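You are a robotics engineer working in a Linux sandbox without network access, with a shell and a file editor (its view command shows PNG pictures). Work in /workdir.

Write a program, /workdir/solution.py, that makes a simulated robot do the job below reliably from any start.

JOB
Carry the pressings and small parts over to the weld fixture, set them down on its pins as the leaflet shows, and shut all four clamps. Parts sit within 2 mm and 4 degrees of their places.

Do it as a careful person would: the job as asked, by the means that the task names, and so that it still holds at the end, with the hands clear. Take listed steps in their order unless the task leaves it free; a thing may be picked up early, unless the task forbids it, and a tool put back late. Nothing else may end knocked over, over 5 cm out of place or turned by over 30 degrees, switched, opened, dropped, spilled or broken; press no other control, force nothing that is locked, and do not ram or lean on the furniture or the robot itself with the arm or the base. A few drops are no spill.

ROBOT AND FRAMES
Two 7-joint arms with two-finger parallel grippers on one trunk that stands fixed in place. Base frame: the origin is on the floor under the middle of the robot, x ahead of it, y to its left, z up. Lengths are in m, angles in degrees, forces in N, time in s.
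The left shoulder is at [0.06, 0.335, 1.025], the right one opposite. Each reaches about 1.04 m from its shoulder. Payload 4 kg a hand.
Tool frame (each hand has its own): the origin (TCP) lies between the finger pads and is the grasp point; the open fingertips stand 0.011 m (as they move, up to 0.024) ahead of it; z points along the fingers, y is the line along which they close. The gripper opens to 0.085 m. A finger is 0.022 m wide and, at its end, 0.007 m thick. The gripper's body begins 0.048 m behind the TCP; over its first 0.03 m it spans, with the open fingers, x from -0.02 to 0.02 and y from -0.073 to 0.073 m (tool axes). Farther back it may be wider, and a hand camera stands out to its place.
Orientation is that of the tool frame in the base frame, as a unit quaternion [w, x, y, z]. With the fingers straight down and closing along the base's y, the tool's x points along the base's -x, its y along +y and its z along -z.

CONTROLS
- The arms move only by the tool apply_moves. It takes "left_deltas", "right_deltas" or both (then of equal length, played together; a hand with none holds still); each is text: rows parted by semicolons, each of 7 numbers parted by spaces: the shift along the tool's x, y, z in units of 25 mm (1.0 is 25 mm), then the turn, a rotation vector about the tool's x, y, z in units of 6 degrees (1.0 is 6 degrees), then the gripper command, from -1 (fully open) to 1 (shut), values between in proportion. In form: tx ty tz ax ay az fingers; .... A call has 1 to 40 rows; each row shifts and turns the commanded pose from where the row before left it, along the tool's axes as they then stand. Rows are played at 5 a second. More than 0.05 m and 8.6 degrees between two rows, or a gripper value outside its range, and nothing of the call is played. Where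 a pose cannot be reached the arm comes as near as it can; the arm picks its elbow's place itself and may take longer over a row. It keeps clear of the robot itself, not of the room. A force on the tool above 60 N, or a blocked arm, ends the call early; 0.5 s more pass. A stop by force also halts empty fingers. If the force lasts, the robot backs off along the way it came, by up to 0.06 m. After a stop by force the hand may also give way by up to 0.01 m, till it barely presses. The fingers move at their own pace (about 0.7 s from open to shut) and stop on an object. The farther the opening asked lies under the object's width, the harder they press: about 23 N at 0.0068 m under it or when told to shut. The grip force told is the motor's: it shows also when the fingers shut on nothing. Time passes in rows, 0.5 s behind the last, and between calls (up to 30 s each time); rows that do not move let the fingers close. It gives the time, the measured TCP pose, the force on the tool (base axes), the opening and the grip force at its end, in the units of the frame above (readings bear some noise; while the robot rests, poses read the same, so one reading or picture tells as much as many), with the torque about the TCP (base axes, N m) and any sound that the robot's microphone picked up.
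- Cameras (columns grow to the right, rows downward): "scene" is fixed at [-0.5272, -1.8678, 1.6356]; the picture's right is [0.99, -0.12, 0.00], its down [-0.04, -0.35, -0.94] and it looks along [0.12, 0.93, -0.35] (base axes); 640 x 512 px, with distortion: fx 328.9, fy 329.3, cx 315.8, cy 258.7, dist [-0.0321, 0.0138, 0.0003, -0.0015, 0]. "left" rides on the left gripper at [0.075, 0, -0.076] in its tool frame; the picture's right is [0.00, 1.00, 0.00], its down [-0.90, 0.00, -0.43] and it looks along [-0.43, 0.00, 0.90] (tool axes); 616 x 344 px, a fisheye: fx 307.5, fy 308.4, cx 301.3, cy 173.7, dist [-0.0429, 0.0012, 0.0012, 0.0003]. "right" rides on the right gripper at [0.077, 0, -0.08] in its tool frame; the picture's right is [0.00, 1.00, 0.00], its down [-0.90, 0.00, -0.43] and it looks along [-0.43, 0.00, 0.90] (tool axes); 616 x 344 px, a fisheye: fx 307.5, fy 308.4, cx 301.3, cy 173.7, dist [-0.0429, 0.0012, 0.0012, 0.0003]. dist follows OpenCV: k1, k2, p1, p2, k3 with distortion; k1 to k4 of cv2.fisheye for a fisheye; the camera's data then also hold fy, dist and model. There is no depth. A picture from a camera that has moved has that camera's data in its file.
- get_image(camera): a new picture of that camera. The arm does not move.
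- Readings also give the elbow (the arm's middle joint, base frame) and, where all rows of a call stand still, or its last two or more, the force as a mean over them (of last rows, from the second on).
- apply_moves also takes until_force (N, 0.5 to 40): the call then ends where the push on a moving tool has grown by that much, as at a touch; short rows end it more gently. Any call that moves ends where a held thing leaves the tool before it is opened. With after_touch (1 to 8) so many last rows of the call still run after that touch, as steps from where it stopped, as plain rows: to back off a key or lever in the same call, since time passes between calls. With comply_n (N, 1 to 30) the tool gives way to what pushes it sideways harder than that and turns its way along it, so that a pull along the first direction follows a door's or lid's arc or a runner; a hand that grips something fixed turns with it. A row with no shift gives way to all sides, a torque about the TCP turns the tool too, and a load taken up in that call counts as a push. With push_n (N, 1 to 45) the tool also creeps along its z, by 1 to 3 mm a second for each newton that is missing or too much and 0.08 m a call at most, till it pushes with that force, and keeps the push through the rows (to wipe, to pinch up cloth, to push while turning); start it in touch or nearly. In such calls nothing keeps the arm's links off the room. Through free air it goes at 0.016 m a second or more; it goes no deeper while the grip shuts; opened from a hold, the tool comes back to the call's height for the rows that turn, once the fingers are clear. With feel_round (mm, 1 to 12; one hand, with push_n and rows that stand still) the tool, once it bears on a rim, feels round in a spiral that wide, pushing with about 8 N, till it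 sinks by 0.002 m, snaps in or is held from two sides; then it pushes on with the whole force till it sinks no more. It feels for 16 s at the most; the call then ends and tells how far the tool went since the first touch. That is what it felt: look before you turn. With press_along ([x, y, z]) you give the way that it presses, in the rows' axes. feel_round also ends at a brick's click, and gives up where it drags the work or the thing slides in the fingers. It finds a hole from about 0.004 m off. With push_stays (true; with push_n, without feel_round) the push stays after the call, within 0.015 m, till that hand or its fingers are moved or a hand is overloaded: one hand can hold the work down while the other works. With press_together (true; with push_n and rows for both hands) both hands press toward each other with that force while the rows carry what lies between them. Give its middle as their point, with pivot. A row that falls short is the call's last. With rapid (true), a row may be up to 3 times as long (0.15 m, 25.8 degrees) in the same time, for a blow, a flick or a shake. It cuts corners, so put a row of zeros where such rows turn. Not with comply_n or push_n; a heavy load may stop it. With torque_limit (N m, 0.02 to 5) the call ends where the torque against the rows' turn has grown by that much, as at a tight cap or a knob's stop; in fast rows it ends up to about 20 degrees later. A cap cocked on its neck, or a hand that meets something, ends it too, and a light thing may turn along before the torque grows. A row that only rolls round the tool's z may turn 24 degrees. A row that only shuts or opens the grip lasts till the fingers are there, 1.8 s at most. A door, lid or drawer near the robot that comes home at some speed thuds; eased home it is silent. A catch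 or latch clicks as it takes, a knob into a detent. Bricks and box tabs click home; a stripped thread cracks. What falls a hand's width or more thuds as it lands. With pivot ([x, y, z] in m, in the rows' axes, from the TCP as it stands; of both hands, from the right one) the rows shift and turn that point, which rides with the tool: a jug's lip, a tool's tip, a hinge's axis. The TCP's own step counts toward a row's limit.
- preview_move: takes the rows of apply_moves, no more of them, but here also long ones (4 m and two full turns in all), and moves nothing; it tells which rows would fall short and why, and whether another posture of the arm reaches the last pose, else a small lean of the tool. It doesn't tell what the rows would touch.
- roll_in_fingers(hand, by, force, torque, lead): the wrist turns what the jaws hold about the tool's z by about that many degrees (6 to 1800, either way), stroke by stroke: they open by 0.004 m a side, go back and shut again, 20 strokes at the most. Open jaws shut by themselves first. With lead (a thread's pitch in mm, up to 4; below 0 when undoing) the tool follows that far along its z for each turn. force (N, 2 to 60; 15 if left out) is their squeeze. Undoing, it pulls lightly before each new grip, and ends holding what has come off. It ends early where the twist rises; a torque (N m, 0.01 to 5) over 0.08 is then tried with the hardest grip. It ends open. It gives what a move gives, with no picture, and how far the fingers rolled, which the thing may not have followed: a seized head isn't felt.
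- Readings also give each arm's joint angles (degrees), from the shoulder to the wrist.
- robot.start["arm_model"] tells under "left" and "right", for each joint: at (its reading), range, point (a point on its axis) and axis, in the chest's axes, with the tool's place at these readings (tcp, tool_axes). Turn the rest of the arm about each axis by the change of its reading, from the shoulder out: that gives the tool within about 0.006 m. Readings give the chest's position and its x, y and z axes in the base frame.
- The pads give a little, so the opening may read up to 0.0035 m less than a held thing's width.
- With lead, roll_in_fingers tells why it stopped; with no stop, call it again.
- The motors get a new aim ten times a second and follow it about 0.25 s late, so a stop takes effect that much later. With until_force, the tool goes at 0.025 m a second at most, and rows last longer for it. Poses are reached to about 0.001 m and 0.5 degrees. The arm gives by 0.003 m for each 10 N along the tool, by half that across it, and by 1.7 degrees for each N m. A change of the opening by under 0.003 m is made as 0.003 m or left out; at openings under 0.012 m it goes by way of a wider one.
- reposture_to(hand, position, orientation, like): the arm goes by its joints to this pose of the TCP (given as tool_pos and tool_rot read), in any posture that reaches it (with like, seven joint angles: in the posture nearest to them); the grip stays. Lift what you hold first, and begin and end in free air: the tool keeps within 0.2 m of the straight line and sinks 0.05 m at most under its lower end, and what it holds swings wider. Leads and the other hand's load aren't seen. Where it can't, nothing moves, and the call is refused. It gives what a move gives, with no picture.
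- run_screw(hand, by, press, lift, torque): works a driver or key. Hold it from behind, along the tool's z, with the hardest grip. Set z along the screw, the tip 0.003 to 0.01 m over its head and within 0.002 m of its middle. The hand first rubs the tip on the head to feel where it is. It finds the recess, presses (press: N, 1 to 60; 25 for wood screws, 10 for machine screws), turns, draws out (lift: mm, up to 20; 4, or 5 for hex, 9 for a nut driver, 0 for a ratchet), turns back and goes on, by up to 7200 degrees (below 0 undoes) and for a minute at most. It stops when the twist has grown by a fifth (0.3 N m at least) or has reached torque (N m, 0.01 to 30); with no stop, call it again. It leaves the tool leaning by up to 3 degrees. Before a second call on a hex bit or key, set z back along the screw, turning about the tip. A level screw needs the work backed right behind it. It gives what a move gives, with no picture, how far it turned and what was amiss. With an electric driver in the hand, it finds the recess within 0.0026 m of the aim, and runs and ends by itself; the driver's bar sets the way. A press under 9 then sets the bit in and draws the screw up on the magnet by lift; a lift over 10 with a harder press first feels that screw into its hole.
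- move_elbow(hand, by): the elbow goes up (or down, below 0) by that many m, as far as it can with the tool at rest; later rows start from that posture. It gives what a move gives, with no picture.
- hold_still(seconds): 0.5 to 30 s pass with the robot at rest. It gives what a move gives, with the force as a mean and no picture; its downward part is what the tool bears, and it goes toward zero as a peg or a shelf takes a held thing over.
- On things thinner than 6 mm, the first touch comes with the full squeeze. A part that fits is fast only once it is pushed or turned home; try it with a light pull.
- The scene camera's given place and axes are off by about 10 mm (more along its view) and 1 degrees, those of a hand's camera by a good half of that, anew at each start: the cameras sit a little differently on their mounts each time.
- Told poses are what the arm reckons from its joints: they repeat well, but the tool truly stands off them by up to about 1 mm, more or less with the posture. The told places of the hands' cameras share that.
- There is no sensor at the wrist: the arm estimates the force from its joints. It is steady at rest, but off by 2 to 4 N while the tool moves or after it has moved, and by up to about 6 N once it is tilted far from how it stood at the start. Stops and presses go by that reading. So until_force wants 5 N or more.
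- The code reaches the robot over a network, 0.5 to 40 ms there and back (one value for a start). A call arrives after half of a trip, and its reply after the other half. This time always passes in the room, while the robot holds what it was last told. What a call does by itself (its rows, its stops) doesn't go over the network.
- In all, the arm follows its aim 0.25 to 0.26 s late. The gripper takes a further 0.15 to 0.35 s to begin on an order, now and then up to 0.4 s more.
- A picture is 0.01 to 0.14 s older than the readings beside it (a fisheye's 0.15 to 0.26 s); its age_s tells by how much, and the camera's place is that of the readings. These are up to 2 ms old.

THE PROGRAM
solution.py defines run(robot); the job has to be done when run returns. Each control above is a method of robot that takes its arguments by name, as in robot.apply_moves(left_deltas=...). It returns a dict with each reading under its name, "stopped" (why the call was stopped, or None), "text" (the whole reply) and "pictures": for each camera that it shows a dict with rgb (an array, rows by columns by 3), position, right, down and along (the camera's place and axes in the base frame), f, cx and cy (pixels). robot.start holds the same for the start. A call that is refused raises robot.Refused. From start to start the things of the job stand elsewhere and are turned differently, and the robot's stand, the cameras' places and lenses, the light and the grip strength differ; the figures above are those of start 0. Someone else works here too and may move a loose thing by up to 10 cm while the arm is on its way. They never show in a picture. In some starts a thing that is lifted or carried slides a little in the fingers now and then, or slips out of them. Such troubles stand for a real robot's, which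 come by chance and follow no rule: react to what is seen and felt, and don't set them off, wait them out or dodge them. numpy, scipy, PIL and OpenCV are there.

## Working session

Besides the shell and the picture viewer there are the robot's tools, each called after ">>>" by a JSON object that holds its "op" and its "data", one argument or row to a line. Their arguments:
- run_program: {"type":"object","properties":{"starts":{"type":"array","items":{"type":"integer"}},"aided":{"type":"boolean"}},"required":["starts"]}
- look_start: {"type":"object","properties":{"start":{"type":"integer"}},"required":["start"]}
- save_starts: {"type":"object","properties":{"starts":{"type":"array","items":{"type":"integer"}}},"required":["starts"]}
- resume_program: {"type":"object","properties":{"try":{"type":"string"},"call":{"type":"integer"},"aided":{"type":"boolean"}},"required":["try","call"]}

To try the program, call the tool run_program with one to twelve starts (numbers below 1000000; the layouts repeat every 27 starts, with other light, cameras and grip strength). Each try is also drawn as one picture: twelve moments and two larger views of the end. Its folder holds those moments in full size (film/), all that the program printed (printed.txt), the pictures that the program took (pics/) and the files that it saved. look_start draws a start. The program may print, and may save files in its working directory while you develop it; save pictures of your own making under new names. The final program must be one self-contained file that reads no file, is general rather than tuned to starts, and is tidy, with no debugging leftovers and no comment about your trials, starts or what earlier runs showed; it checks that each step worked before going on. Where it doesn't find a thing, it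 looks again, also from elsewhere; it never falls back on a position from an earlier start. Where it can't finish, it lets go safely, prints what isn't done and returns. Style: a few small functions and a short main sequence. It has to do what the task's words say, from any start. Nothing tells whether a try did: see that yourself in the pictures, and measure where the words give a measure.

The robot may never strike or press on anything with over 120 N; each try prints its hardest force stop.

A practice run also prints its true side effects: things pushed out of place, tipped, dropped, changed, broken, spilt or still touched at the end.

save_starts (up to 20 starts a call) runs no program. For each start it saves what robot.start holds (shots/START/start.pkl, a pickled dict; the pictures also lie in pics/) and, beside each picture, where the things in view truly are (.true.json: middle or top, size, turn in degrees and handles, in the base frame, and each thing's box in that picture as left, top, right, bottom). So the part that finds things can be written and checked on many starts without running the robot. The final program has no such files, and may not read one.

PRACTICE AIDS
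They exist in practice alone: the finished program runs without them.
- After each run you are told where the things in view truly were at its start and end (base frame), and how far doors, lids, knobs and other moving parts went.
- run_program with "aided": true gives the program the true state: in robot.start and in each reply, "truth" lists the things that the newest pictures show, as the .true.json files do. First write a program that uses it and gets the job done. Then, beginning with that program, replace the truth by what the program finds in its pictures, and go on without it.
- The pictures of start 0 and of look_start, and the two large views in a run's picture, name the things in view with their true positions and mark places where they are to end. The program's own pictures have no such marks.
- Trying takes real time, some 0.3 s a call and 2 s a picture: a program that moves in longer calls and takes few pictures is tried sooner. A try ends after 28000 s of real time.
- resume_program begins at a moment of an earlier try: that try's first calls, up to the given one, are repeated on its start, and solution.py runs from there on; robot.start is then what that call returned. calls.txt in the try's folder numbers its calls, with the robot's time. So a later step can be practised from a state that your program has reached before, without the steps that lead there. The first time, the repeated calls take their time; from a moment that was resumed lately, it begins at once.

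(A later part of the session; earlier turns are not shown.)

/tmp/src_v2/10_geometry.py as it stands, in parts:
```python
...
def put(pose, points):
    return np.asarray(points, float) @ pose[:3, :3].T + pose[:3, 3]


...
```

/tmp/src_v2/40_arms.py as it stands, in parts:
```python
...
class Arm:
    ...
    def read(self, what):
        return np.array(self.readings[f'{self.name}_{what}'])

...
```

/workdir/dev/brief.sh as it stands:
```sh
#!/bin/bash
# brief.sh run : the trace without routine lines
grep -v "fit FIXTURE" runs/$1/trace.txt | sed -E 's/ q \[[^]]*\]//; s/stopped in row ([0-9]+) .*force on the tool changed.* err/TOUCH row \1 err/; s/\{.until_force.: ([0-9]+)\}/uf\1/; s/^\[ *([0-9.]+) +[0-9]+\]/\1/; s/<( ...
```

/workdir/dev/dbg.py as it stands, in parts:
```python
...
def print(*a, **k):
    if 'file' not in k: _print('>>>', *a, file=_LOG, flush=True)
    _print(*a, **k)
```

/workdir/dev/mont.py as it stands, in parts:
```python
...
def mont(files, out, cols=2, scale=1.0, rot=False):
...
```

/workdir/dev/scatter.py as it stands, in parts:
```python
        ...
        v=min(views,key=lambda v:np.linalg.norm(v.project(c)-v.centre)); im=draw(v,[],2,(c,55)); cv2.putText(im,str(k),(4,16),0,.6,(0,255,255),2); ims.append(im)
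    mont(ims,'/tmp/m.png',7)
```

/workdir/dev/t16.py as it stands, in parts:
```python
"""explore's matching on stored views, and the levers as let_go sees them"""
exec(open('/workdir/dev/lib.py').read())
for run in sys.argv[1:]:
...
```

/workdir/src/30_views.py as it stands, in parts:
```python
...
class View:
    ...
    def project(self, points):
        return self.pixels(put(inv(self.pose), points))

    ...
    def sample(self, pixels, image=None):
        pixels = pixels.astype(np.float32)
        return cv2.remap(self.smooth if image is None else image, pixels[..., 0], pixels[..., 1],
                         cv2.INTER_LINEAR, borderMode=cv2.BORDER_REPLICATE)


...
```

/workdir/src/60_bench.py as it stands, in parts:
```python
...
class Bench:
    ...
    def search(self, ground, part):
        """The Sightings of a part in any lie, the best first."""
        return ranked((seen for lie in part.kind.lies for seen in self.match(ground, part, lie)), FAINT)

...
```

```bash
cd /workdir; cat dev/slips.py; python3 dev/slips.py 013 014 015 016 017 018 019 | cut -c1-220
```

```text
import sys,re,glob,subprocess
n=0;c=0
for d in sorted(glob.glob('/workdir/runs/01[3-9]*')+glob.glob('/workdir/runs/0[2-9][0-9]*')):
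    run=d.split('/')[-1]
    if len(sys.argv)>1 and run[:3] not in sys.argv: continue
    txt=subprocess.run(['/workdir/dev/brief.sh',run],capture_output=True,text=True).stdout.split('\n'); n+=1; name='';t0=0;at0=None
    for l in txt:
        if ' PLAN ' in l: name=l.split()[2]
        m=re.search(r' at \[(\S+) (\S+) (\S+)\]',l)
        if 'grip<pick_up' in l or 'grip<take' in l: t0=float(l.split()[0]); at0=[float(x) for x in m.groups()]; c+=1
        if 'left the tool' in l and m and at0:
            at=[float(x) for x in m.groups()]; print(run,name,l.split()[2],'dt %.1f'%(float(l.split()[0])-t0-.5),'from',at0,'d',[round(a-b) for a,b in zip(at,at0)])
print(n,'runs',c,'grips')
013_start10 seat pick_up dt 3.2 from [-75.0, 310.0, 30.0] d [0, 0, 153]
013_start16 channel pick_up dt 3.3 from [-172.0, -365.0, 30.0] d [-1, -1, 170]
013_start24 weld pick_up dt 3.2 from [-189.0, -26.0, 31.0] d [0, 0, 159]
013_start6 seat pick_up dt 7.0 from [8.0, 239.0, 37.0] d [-62, 63, 170]
014_start2 channel pick_up dt 3.4 from [-172.0, -328.0, 30.0] d [0, 0, 150]
015_start1 BRACKET pick_up<fetch dt 3.1 from [95.0, -256.0, 39.0] d [0, -1, 140]
015_start13 NUT pick_up<fetch dt 3.1 from [152.0, -298.0, 31.0] d [0, -1, 139]
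015_start17 NUT raise_lever<shut dt 61.3 from [-198.0, -442.0, 31.0] d [90, 551, 105]
015_start17 NUT raise_lever<shut dt 87.9 from [-198.0, -442.0, 31.0] d [90, 550, 104]
015_start17 NUT raise_lever<shut dt 114.8 from [-198.0, -442.0, 31.0] d [91, 549, 105]
016_start10 BRACKET pick_up<pick_up dt 3.3 from [-75.0, 310.0, 30.0] d [0, 0, 171]
016_start21 CHANNEL pick_up<pick_up dt 1.5 from [45.0, -262.0, 28.0] d [-25, -19, 27]
016_start21 TUBE pick_up<pick_up dt 1.0 from [72.0, 218.0, 41.0] d [1, -1, 27]
016_start21 TUBE1 sweep dt 8.1 from [-140.0, -44.0, 29.0] d [46, 304, 171]
016_start23 BRACKET pick_up<pick_up dt 2.0 from [30.0, 297.0, 38.0] d [1, 0, 45]
016_start25 FLOOR sweep<lower dt 21.4 from [-10.0, 445.0, 53.0] d [72, -434, 178]
016_start25 BRACKET pick_up<pick_up dt 3.3 from [-84.0, 248.0, 31.0] d [-1, -1, 115]
016_start25 BRACKET pick_up<fetch dt 5.3 from [-56.0, -265.0, 31.0] d [0, -1, 56]
016_start25 NUT1 sweep dt 5.2 from [-141.0, 158.0, 28.0] d [7, 172, 172]
017_start109 TUBE pick_up<fetch dt 5.3 from [21.0, 243.0, 34.0] d [-12, 48, 172]
017_start109 CROSS sweep<put_back dt 52.3 from [-2.0, -386.0, 60.0] d [-4, 229, 136]
017_start111 CHANNEL pick_up<fetch dt 3.5 from [-161.0, -451.0, 29.0] d [-1, 1, 165]
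017_start118 TUBE sweep<lower dt 4.0 from [-214.0, 320.0, 40.0] d [5, -4, 171]
017_start129 TUBE sweep<lower dt 5.6 from [-180.0, -3.0, 41.0] d [175, -66, 171]
017_start131 BRACKET pick_up<fetch dt 1.7 from [177.0, -290.0, 39.0] d [0, 0, 44]
017_start132 CHANNEL sweep<lower dt 5.1 from [-197.0, -266.0, 30.0] d [71, 99, 170]
017_start133 TUBE pick_up<fetch dt 3.4 from [126.0, 493.0, 41.0] d [-1, -1, 169]
017_start133 TUBE1 pick_up<fetch dt 0.8 from [117.0, 464.0, 28.0] d [0, 0, 23]
017_start133 BRACKET pick_up<fetch dt 2.1 from [-58.0, -266.0, 29.0] d [0, 0, 45]
017_start133 NUT pick_up<fetch dt 1.3 from [-197.0, -71.0, 30.0] d [1, -1, 39]
019_start0 BRACKET1 sweep dt 8.5 from [-104.0, 10.0, 45.0] d [-66, 302, 155]
019_start0 NUT fetch dt 3.0 from [115.0, 158.0, 35.0] d [0, 0, 140]
019_start1 FLOOR sweep<lower dt 4.1 from [-11.0, 445.0, 55.0] d [32, -68, 147]
019_start1 CHANNEL fetch dt 2.0 from [102.0, -214.0, 50.0] d [1, 2, 45]
019_start19 BRACKET fetch dt 1.4 from [-189.0, -108.0, 30.0] d [-5, 1, 36]
019_start24 NUT fetch dt 4.4 from [-188.0, -26.0, 31.0] d [24, -2, 170]
68 runs 686 grips
```

```bash
cd /workdir; dev/brief.sh 019_start24 | grep -n -A16 "PLAN NUT \[-18[56]" | cut -c1-250 | head -40; echo; dev/brief.sh 019_start1 | grep -A22 "PLAN NUT \[-145" | cut -c1-200 | head -30
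```

```text
394:534.5 PLAN NUT [-186.5 -25.4 -0.3] yaw 59.5 tilt 0.0 cost 4.2 right w 19 tilt 20 twist 3 16 to [-0. -70. 76.] yaw -0.0 tilt 0.0 out [0. 0. 0.] [25. 0. 8.]
395-538.4 move sweep<close_in 8 err [-0.3 0.2 -0.7 -0.2 -0. -0.2] F [2. -0.5 -0.2] w 85.3 at [-190. -27. 202.] 
396-538.4 look #77 right close_in<fetch TRUE [0. 70.3 82.7] yaw -91.0 tilt 0; [-184.7 -24.3 6.7] yaw -89.0 tilt 0
397-538.4 fit NUT refit<measure q 0.62 moved [0. 0.2 0. 0. 0. -6.3] [-186.5 -25.2 -0.3] yaw -6.8 tilt 0.0 
398-541.0 move close_in<fetch 5 err [0.4 0.1 -0.6 -0. -0.1 -0.] F [1.8 -0.4 0.7] w 34.0 at [-189. -26. 77.] 
399-541.0 look #78 right close_in<fetch TRUE [0. 70.3 82.7] yaw -91.0 tilt 0; [-184.7 -24.3 6.7] yaw -89.0 tilt 0
400-541.0 fit NUT refit<measure q 0.84 moved [0.3 0.1 0. 0. 0. 4.8] [-186.2 -25.1 -0.3] yaw -1.9 tilt 0.0 
401-544.6 move take<fetch 10 uf10 err [0.4 0.1 -0.3 0.2 0. 0.2] F [1.4 0.2 -0.7] w 34.0 at [-189. -26. 31.] 
402-545.9 move grip<take 1 err [0.5 0.1 -0.1 0.2 0. 0.2] F [1.4 0.2 -0.7] w 19.0 at [-188. -26. 31.] 
403-549.4 move fetch 15 uf20 err [0.8 0.1 -0.2 0.1 0.1 0.2] F [0.1 0.6 -0.4] w 19.0 at [-163. -27. 84.] 
404-550.8 move fetch 4 FAIL stopped in row 4 (right hand): the held thing left the tool; the commanded pose is now the err [-0.5 0.2 0.2 0.1 0.1 0.2] F [-0.3 -1.3 0.7] w 0.0 at [-164. -28. 201.] 
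405-551.5 move grip<set_down 1 err [0.2 0. -0.2 0. 0. 0.] F [-0.7 -1.9 1.] w 0.0 at [-164. -28. 201.] 
406-552.8 move grip<set_down 1 err [0.1 0. -0.1 0. 0. 0.] F [-0.8 -1.9 0.9] w 34.0 at [-164. -28. 201.] 
407-553.5 move climb<set_down 1 err [0.1 0. -0.1 0. 0. 0.] F [-0.7 -1.9 0.9] w 34.0 at [-164. -28. 201.] 
408-553.5 SEEK weld nut
409-555.7 move sweep<look_at 8 err [0.3 -0.3 -0.5 0.1 -0.1 0.2] F [-0.8 -0.7 -1.3] w 85.3 at [-250. -10. 189.] 
410-555.7 look #79 right look_at<seek TRUE [0. 70.3 82.7] yaw -91.0 tilt 0; [-471.4 -124.1 -733.3] yaw 17.0 tilt 0

1603.3 PLAN NUT [-145. -89.6 0.2] yaw 44.7 tilt 0.0 cost 6.5 left w 19 tilt 28 twist -81 -13 to [0. 70. 76.] yaw -60.0 tilt 0.0 out [7. 25. 49.] [7. 25. 49.]
1606.8 move sweep<close_in 5 err [-0.3 0.6 0.3 0.4 -0.1 0.] F [1.3 2.8 1.] w 85.1 at [-137. -60. 201.] 
1606.8 look #176 left close_in<fetch TRUE [-144.2 -89.9 7.2] yaw 140.0 tilt 0; [-17.2 -329.9 7.2] yaw -21.0 tilt 0
1606.8 fit NUT refit<measure q 0.51 moved [-2.2 0.8 0. 0. 0. -0.4] [-142.8 -88.6 0.2] yaw -135.8 tilt 0.0 
1606.8 fit NUT refit<measure q 0.51 moved [0.6 -2.1 0. 0. 0. -0.5] [-142.8 -88.5 0.2] yaw -135.8 tilt 0.0 
1606.8 fit NUT refit<measure q 0.25 moved [1.3 -2.6 0. 0. 0. -4.7] [-151.7 -88.7 0.2] yaw -140.0 tilt 0.0 
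1606.8 fit NUT refit<measure q 0.49 moved [0.6 3.6 0. 0. 0. -0.5] [-142.9 -88.5 0.2] yaw -135.8 tilt 0.0 
1606.8 fit NUT refit<measure q 0.27 moved [-0.3 1.3 0. 0. 0. 0.7] [-143.8 -94.3 0.2] yaw -134.6 tilt 0.0 
1608.6 move climb<close_in 1 err [-0. 0. 0.1 0. 0. 0.] F [0.8 1.5 0.8] w 85.1 at [-137. -60. 201.] 
1608.6 SEEK weld nut
1614.6 move sweep<park 27 err [2.1 1.2 -1. 0.1 0.3 -0.] F [1.1 2.7 0.1] w 85.1 at [-432. 510. 322.] 
1616.5 reposture left park<use True [-51 -15 -5 120 -3 55 6]
1619.6 reposture right unpark<use True [0 17 1 88 -1 65 1]
1623.5 move sweep<look_at 13 err [-0.1 1.3 0.7 -0.3 -0.1 -0.1] F [1.1 0.3 -0.4] w 85.1 at [-209. -78. 188.] 
1623.5 look #177 right look_at<seek TRUE [-144.2 -89.9 7.2] yaw 140.0 tilt 0; [-17.2 -329.9 7.2] yaw -21.0 tilt 0
1629.3 move sweep<look_at 17 err [1.5 -1. 0.3 0. 0. -0.1] F [0.1 -0.2 -2.1] w 85.1 at [-169. -149. 189.] 
1629.3 look #178 right look_at<seek TRUE [-144.2 -89.9 7.2] yaw 140.0 tilt 0; [-17.2 -329.9 7.2] yaw -21.0 tilt 0
1629.3 match search<seek NUT 0.37 [-145. -89.3 0.2] yaw -3.8 tilt 0.0
1642.4 move sweep<look_at 19 err [1. 0.4 0.3 0. -0. -0.1] F [1.1 -0.5 1.8] w 85.1 at [-176. -80. 187.] 
1642.4 look #179 right look_at<inspect TRUE [-144.2 -89.9 7.2] yaw 140.0 tilt 0; [-17.2 -329.9 7.2] yaw -21.0 tilt 0
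1645.7 move sweep<look_at 8 err [0.6 1.1 0.2 0.2 0.3 0.1] F [1.2 -0.7 0.] w 85.1 at [-173. -106. 187.] 
1645.7 look #180 right look_at<inspect TRUE [-144.2 -89.9 7.2] yaw 140.0 tilt 0; [-17.2 -329.9 7.2] yaw -21.0 tilt 0
1648.9 move sweep<look_at 8 err [-0. -0.3 -0. -0.1 -0.1 0.1] F [0. 0.8 -0.4] w 85.1 at [-155. -121. 187.] 
```

```bash
cd /workdir; cat > dev/slips2.py <<'E'
import sys,re,glob,subprocess
for d in sorted(glob.glob('/workdir/runs/01[3-9]*')+glob.glob('/workdir/runs/0[2-9][0-9]*')):
    run=d.split('/')[-1]
    if len(sys.argv)>1 and run[:3] not in sys.argv: continue
    txt=subprocess.run(['/workdir/dev/brief.sh',run],capture_output=True,text=True).stdout.split('\n'); name='';ev=None
    for l in txt:
        if ' PLAN ' in l: name=l.split()[2]; m=re.search(r' w (\S+) tilt (\S+)',l); hold=m and m.groups()
        m=re.search(r' at \[(\S+) (\S+) (\S+)\]',l)
        if 'grip<pick_up' in l or 'grip<take' in l: at0=[float(x) for x in m.groups()]
        if 'left the tool' in l and m and 'lever' not in l: at=[float(x) for x in m.groups()]; ev='%s %-8s %s at %s h %3.0f'%(run,name,hold,at[:2],at[2]-at0[2])
        if 'SOUGHT' in l and ev:
            m=re.search(r'True (\S+) \[(\S+) (\S+) ',l)
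            print(ev,'->',(m[1],round(float(m[2])-at[0]),round(float(m[3])-at[1])) if m else 'LOST'); ev=None
E
python3 dev/slips2.py | sort -k2,2 | cut -c1-150; cat > /tmp/s.py <<'E'
exec(open('/workdir/dev/lib.py').read())
V=load_views('019_start1'); b=bench_at(V[176]); P=put(b.fixture,(-144,-90,6)); ims=[]
for n in (176,177,178,179,180,181):
    v=V[n]; ims.append(draw(v,[],4,crop=(P,40))); u=v.project(P+np.array([[8,0,7],[-8,0,7],[0,8,7],[0,-8,7],[0,11,-3],[-11,0,-3]])); print(n,v.sample(u[None])[0].round().tolist(), v.rgb.reshape(-1,3).mean(0).round())
mont(ims,'/tmp/m.png',3)
E
python3 /tmp/s.py
```

```text
015_start1 BRACKET  ('40', '20') at [95.0, -257.0] h 140 -> ('BRACKET', 30, 46)
016_start10 BRACKET  ('48', '20') at [-75.0, 310.0] h 171 -> ('BRACKET', 60, -84)
016_start23 BRACKET  ('40', '20') at [31.0, 297.0] h  45 -> ('BRACKET', -3, 8)
016_start25 BRACKET  ('48', '28') at [-56.0, -266.0] h  56 -> LOST
016_start25 BRACKET  ('48', '28') at [-85.0, 247.0] h 115 -> ('BRACKET', 1, 5)
017_start131 BRACKET  ('40', '36') at [177.0, -290.0] h  44 -> ('BRACKET', 2, -8)
017_start133 BRACKET  ('48', '10') at [-58.0, -266.0] h  45 -> ('BRACKET', -1, 2)
019_start19 BRACKET  ('48', '10') at [-194.0, -107.0] h  36 -> ('BRACKET', 10, -2)
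019_start0 BRACKET1 ('50', '52') at [-170.0, 312.0] h 155 -> LOST
016_start21 CHANNEL  ('31', '50') at [20.0, -281.0] h  27 -> ('CHANNEL', 16, 14)
017_start111 CHANNEL  ('31', '20') at [-162.0, -450.0] h 165 -> ('CHANNEL', 1, -10)
017_start132 CHANNEL  ('31', '36') at [-126.0, -167.0] h 170 -> ('CHANNEL', -29, -35)
019_start1 CHANNEL  ('31', '20') at [103.0, -212.0] h  45 -> ('CHANNEL', 1, -5)
017_start109 CROSS    ('44', '20') at [-6.0, -157.0] h 136 -> LOST
016_start25 FLOOR    ('2', '44') at [62.0, 11.0] h 178 -> ('FLOOR', -60, -11)
019_start1 FLOOR    ('2', '44') at [21.0, 377.0] h 147 -> ('FLOOR', -20, -9)
015_start13 NUT      ('19', '28') at [152.0, -299.0] h 139 -> ('NUT', -50, 100)
017_start133 NUT      ('19', '20') at [-196.0, -72.0] h  39 -> ('NUT', 3, -5)
019_start0 NUT      ('19', '36') at [115.0, 158.0] h 140 -> ('NUT', -6, -33)
019_start24 NUT      ('19', '20') at [-164.0, -28.0] h 170 -> LOST
016_start25 NUT1     ('25.5', '37') at [-134.0, 330.0] h 172 -> LOST
016_start21 TUBE     ('17.3', '10') at [73.0, 217.0] h  27 -> ('TUBE', 4, 1)
017_start109 TUBE     ('17.3', '64') at [9.0, 291.0] h 172 -> ('TUBE', 22, -84)
017_start118 TUBE     ('17.3', '20') at [-209.0, 316.0] h 171 -> LOST
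017_start129 TUBE     ('17.3', '20') at [-5.0, -69.0] h 171 -> LOST
017_start133 TUBE     ('17.3', '28') at [125.0, 492.0] h 169 -> ('TUBE1', -3, -11)
016_start21 TUBE1    ('17.3', '20') at [-94.0, 260.0] h 171 -> ('TUBE1', 56, -29)
017_start133 TUBE1    ('17.3', '45') at [117.0, 464.0] h  23 -> ('TUBE1', 6, 17)
176 [[255.0, 255.0, 252.0], [255.0, 255.0, 245.0], [255.0, 255.0, 247.0], [246.0, 215.0, 187.0], [255.0, 251.0, 220.0], [243.0, 231.0, 208.0]] [164. 159. 152.]
177 [[229.0, 201.0, 163.0], [248.0, 233.0, 217.0], [248.0, 239.0, 215.0], [224.0, 176.0, 131.0], [246.0, 231.0, 196.0], [219.0, 187.0, 161.0]] [158. 153. 144.]
178 [[254.0, 254.0, 246.0], [255.0, 253.0, 247.0], [255.0, 254.0, 243.0], [239.0, 72.0, 58.0], [251.0, 246.0, 227.0], [252.0, 233.0, 212.0]] [154. 149. 141.]
179 [[255.0, 254.0, 245.0], [254.0, 253.0, 246.0], [255.0, 254.0, 246.0], [239.0, 208.0, 176.0], [255.0, 255.0, 247.0], [255.0, 254.0, 237.0]] [170. 164. 156.]
180 [[255.0, 255.0, 255.0], [255.0, 254.0, 251.0], [255.0, 254.0, 254.0], [255.0, 251.0, 237.0], [255.0, 255.0, 251.0], [254.0, 253.0, 247.0]] [180. 175. 166.]
181 [[255.0, 255.0, 247.0], [254.0, 254.0, 246.0], [255.0, 255.0, 244.0], [254.0, 253.0, 238.0], [246.0, 243.0, 224.0], [254.0, 251.0, 236.0]] [149. 144. 136.]
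```

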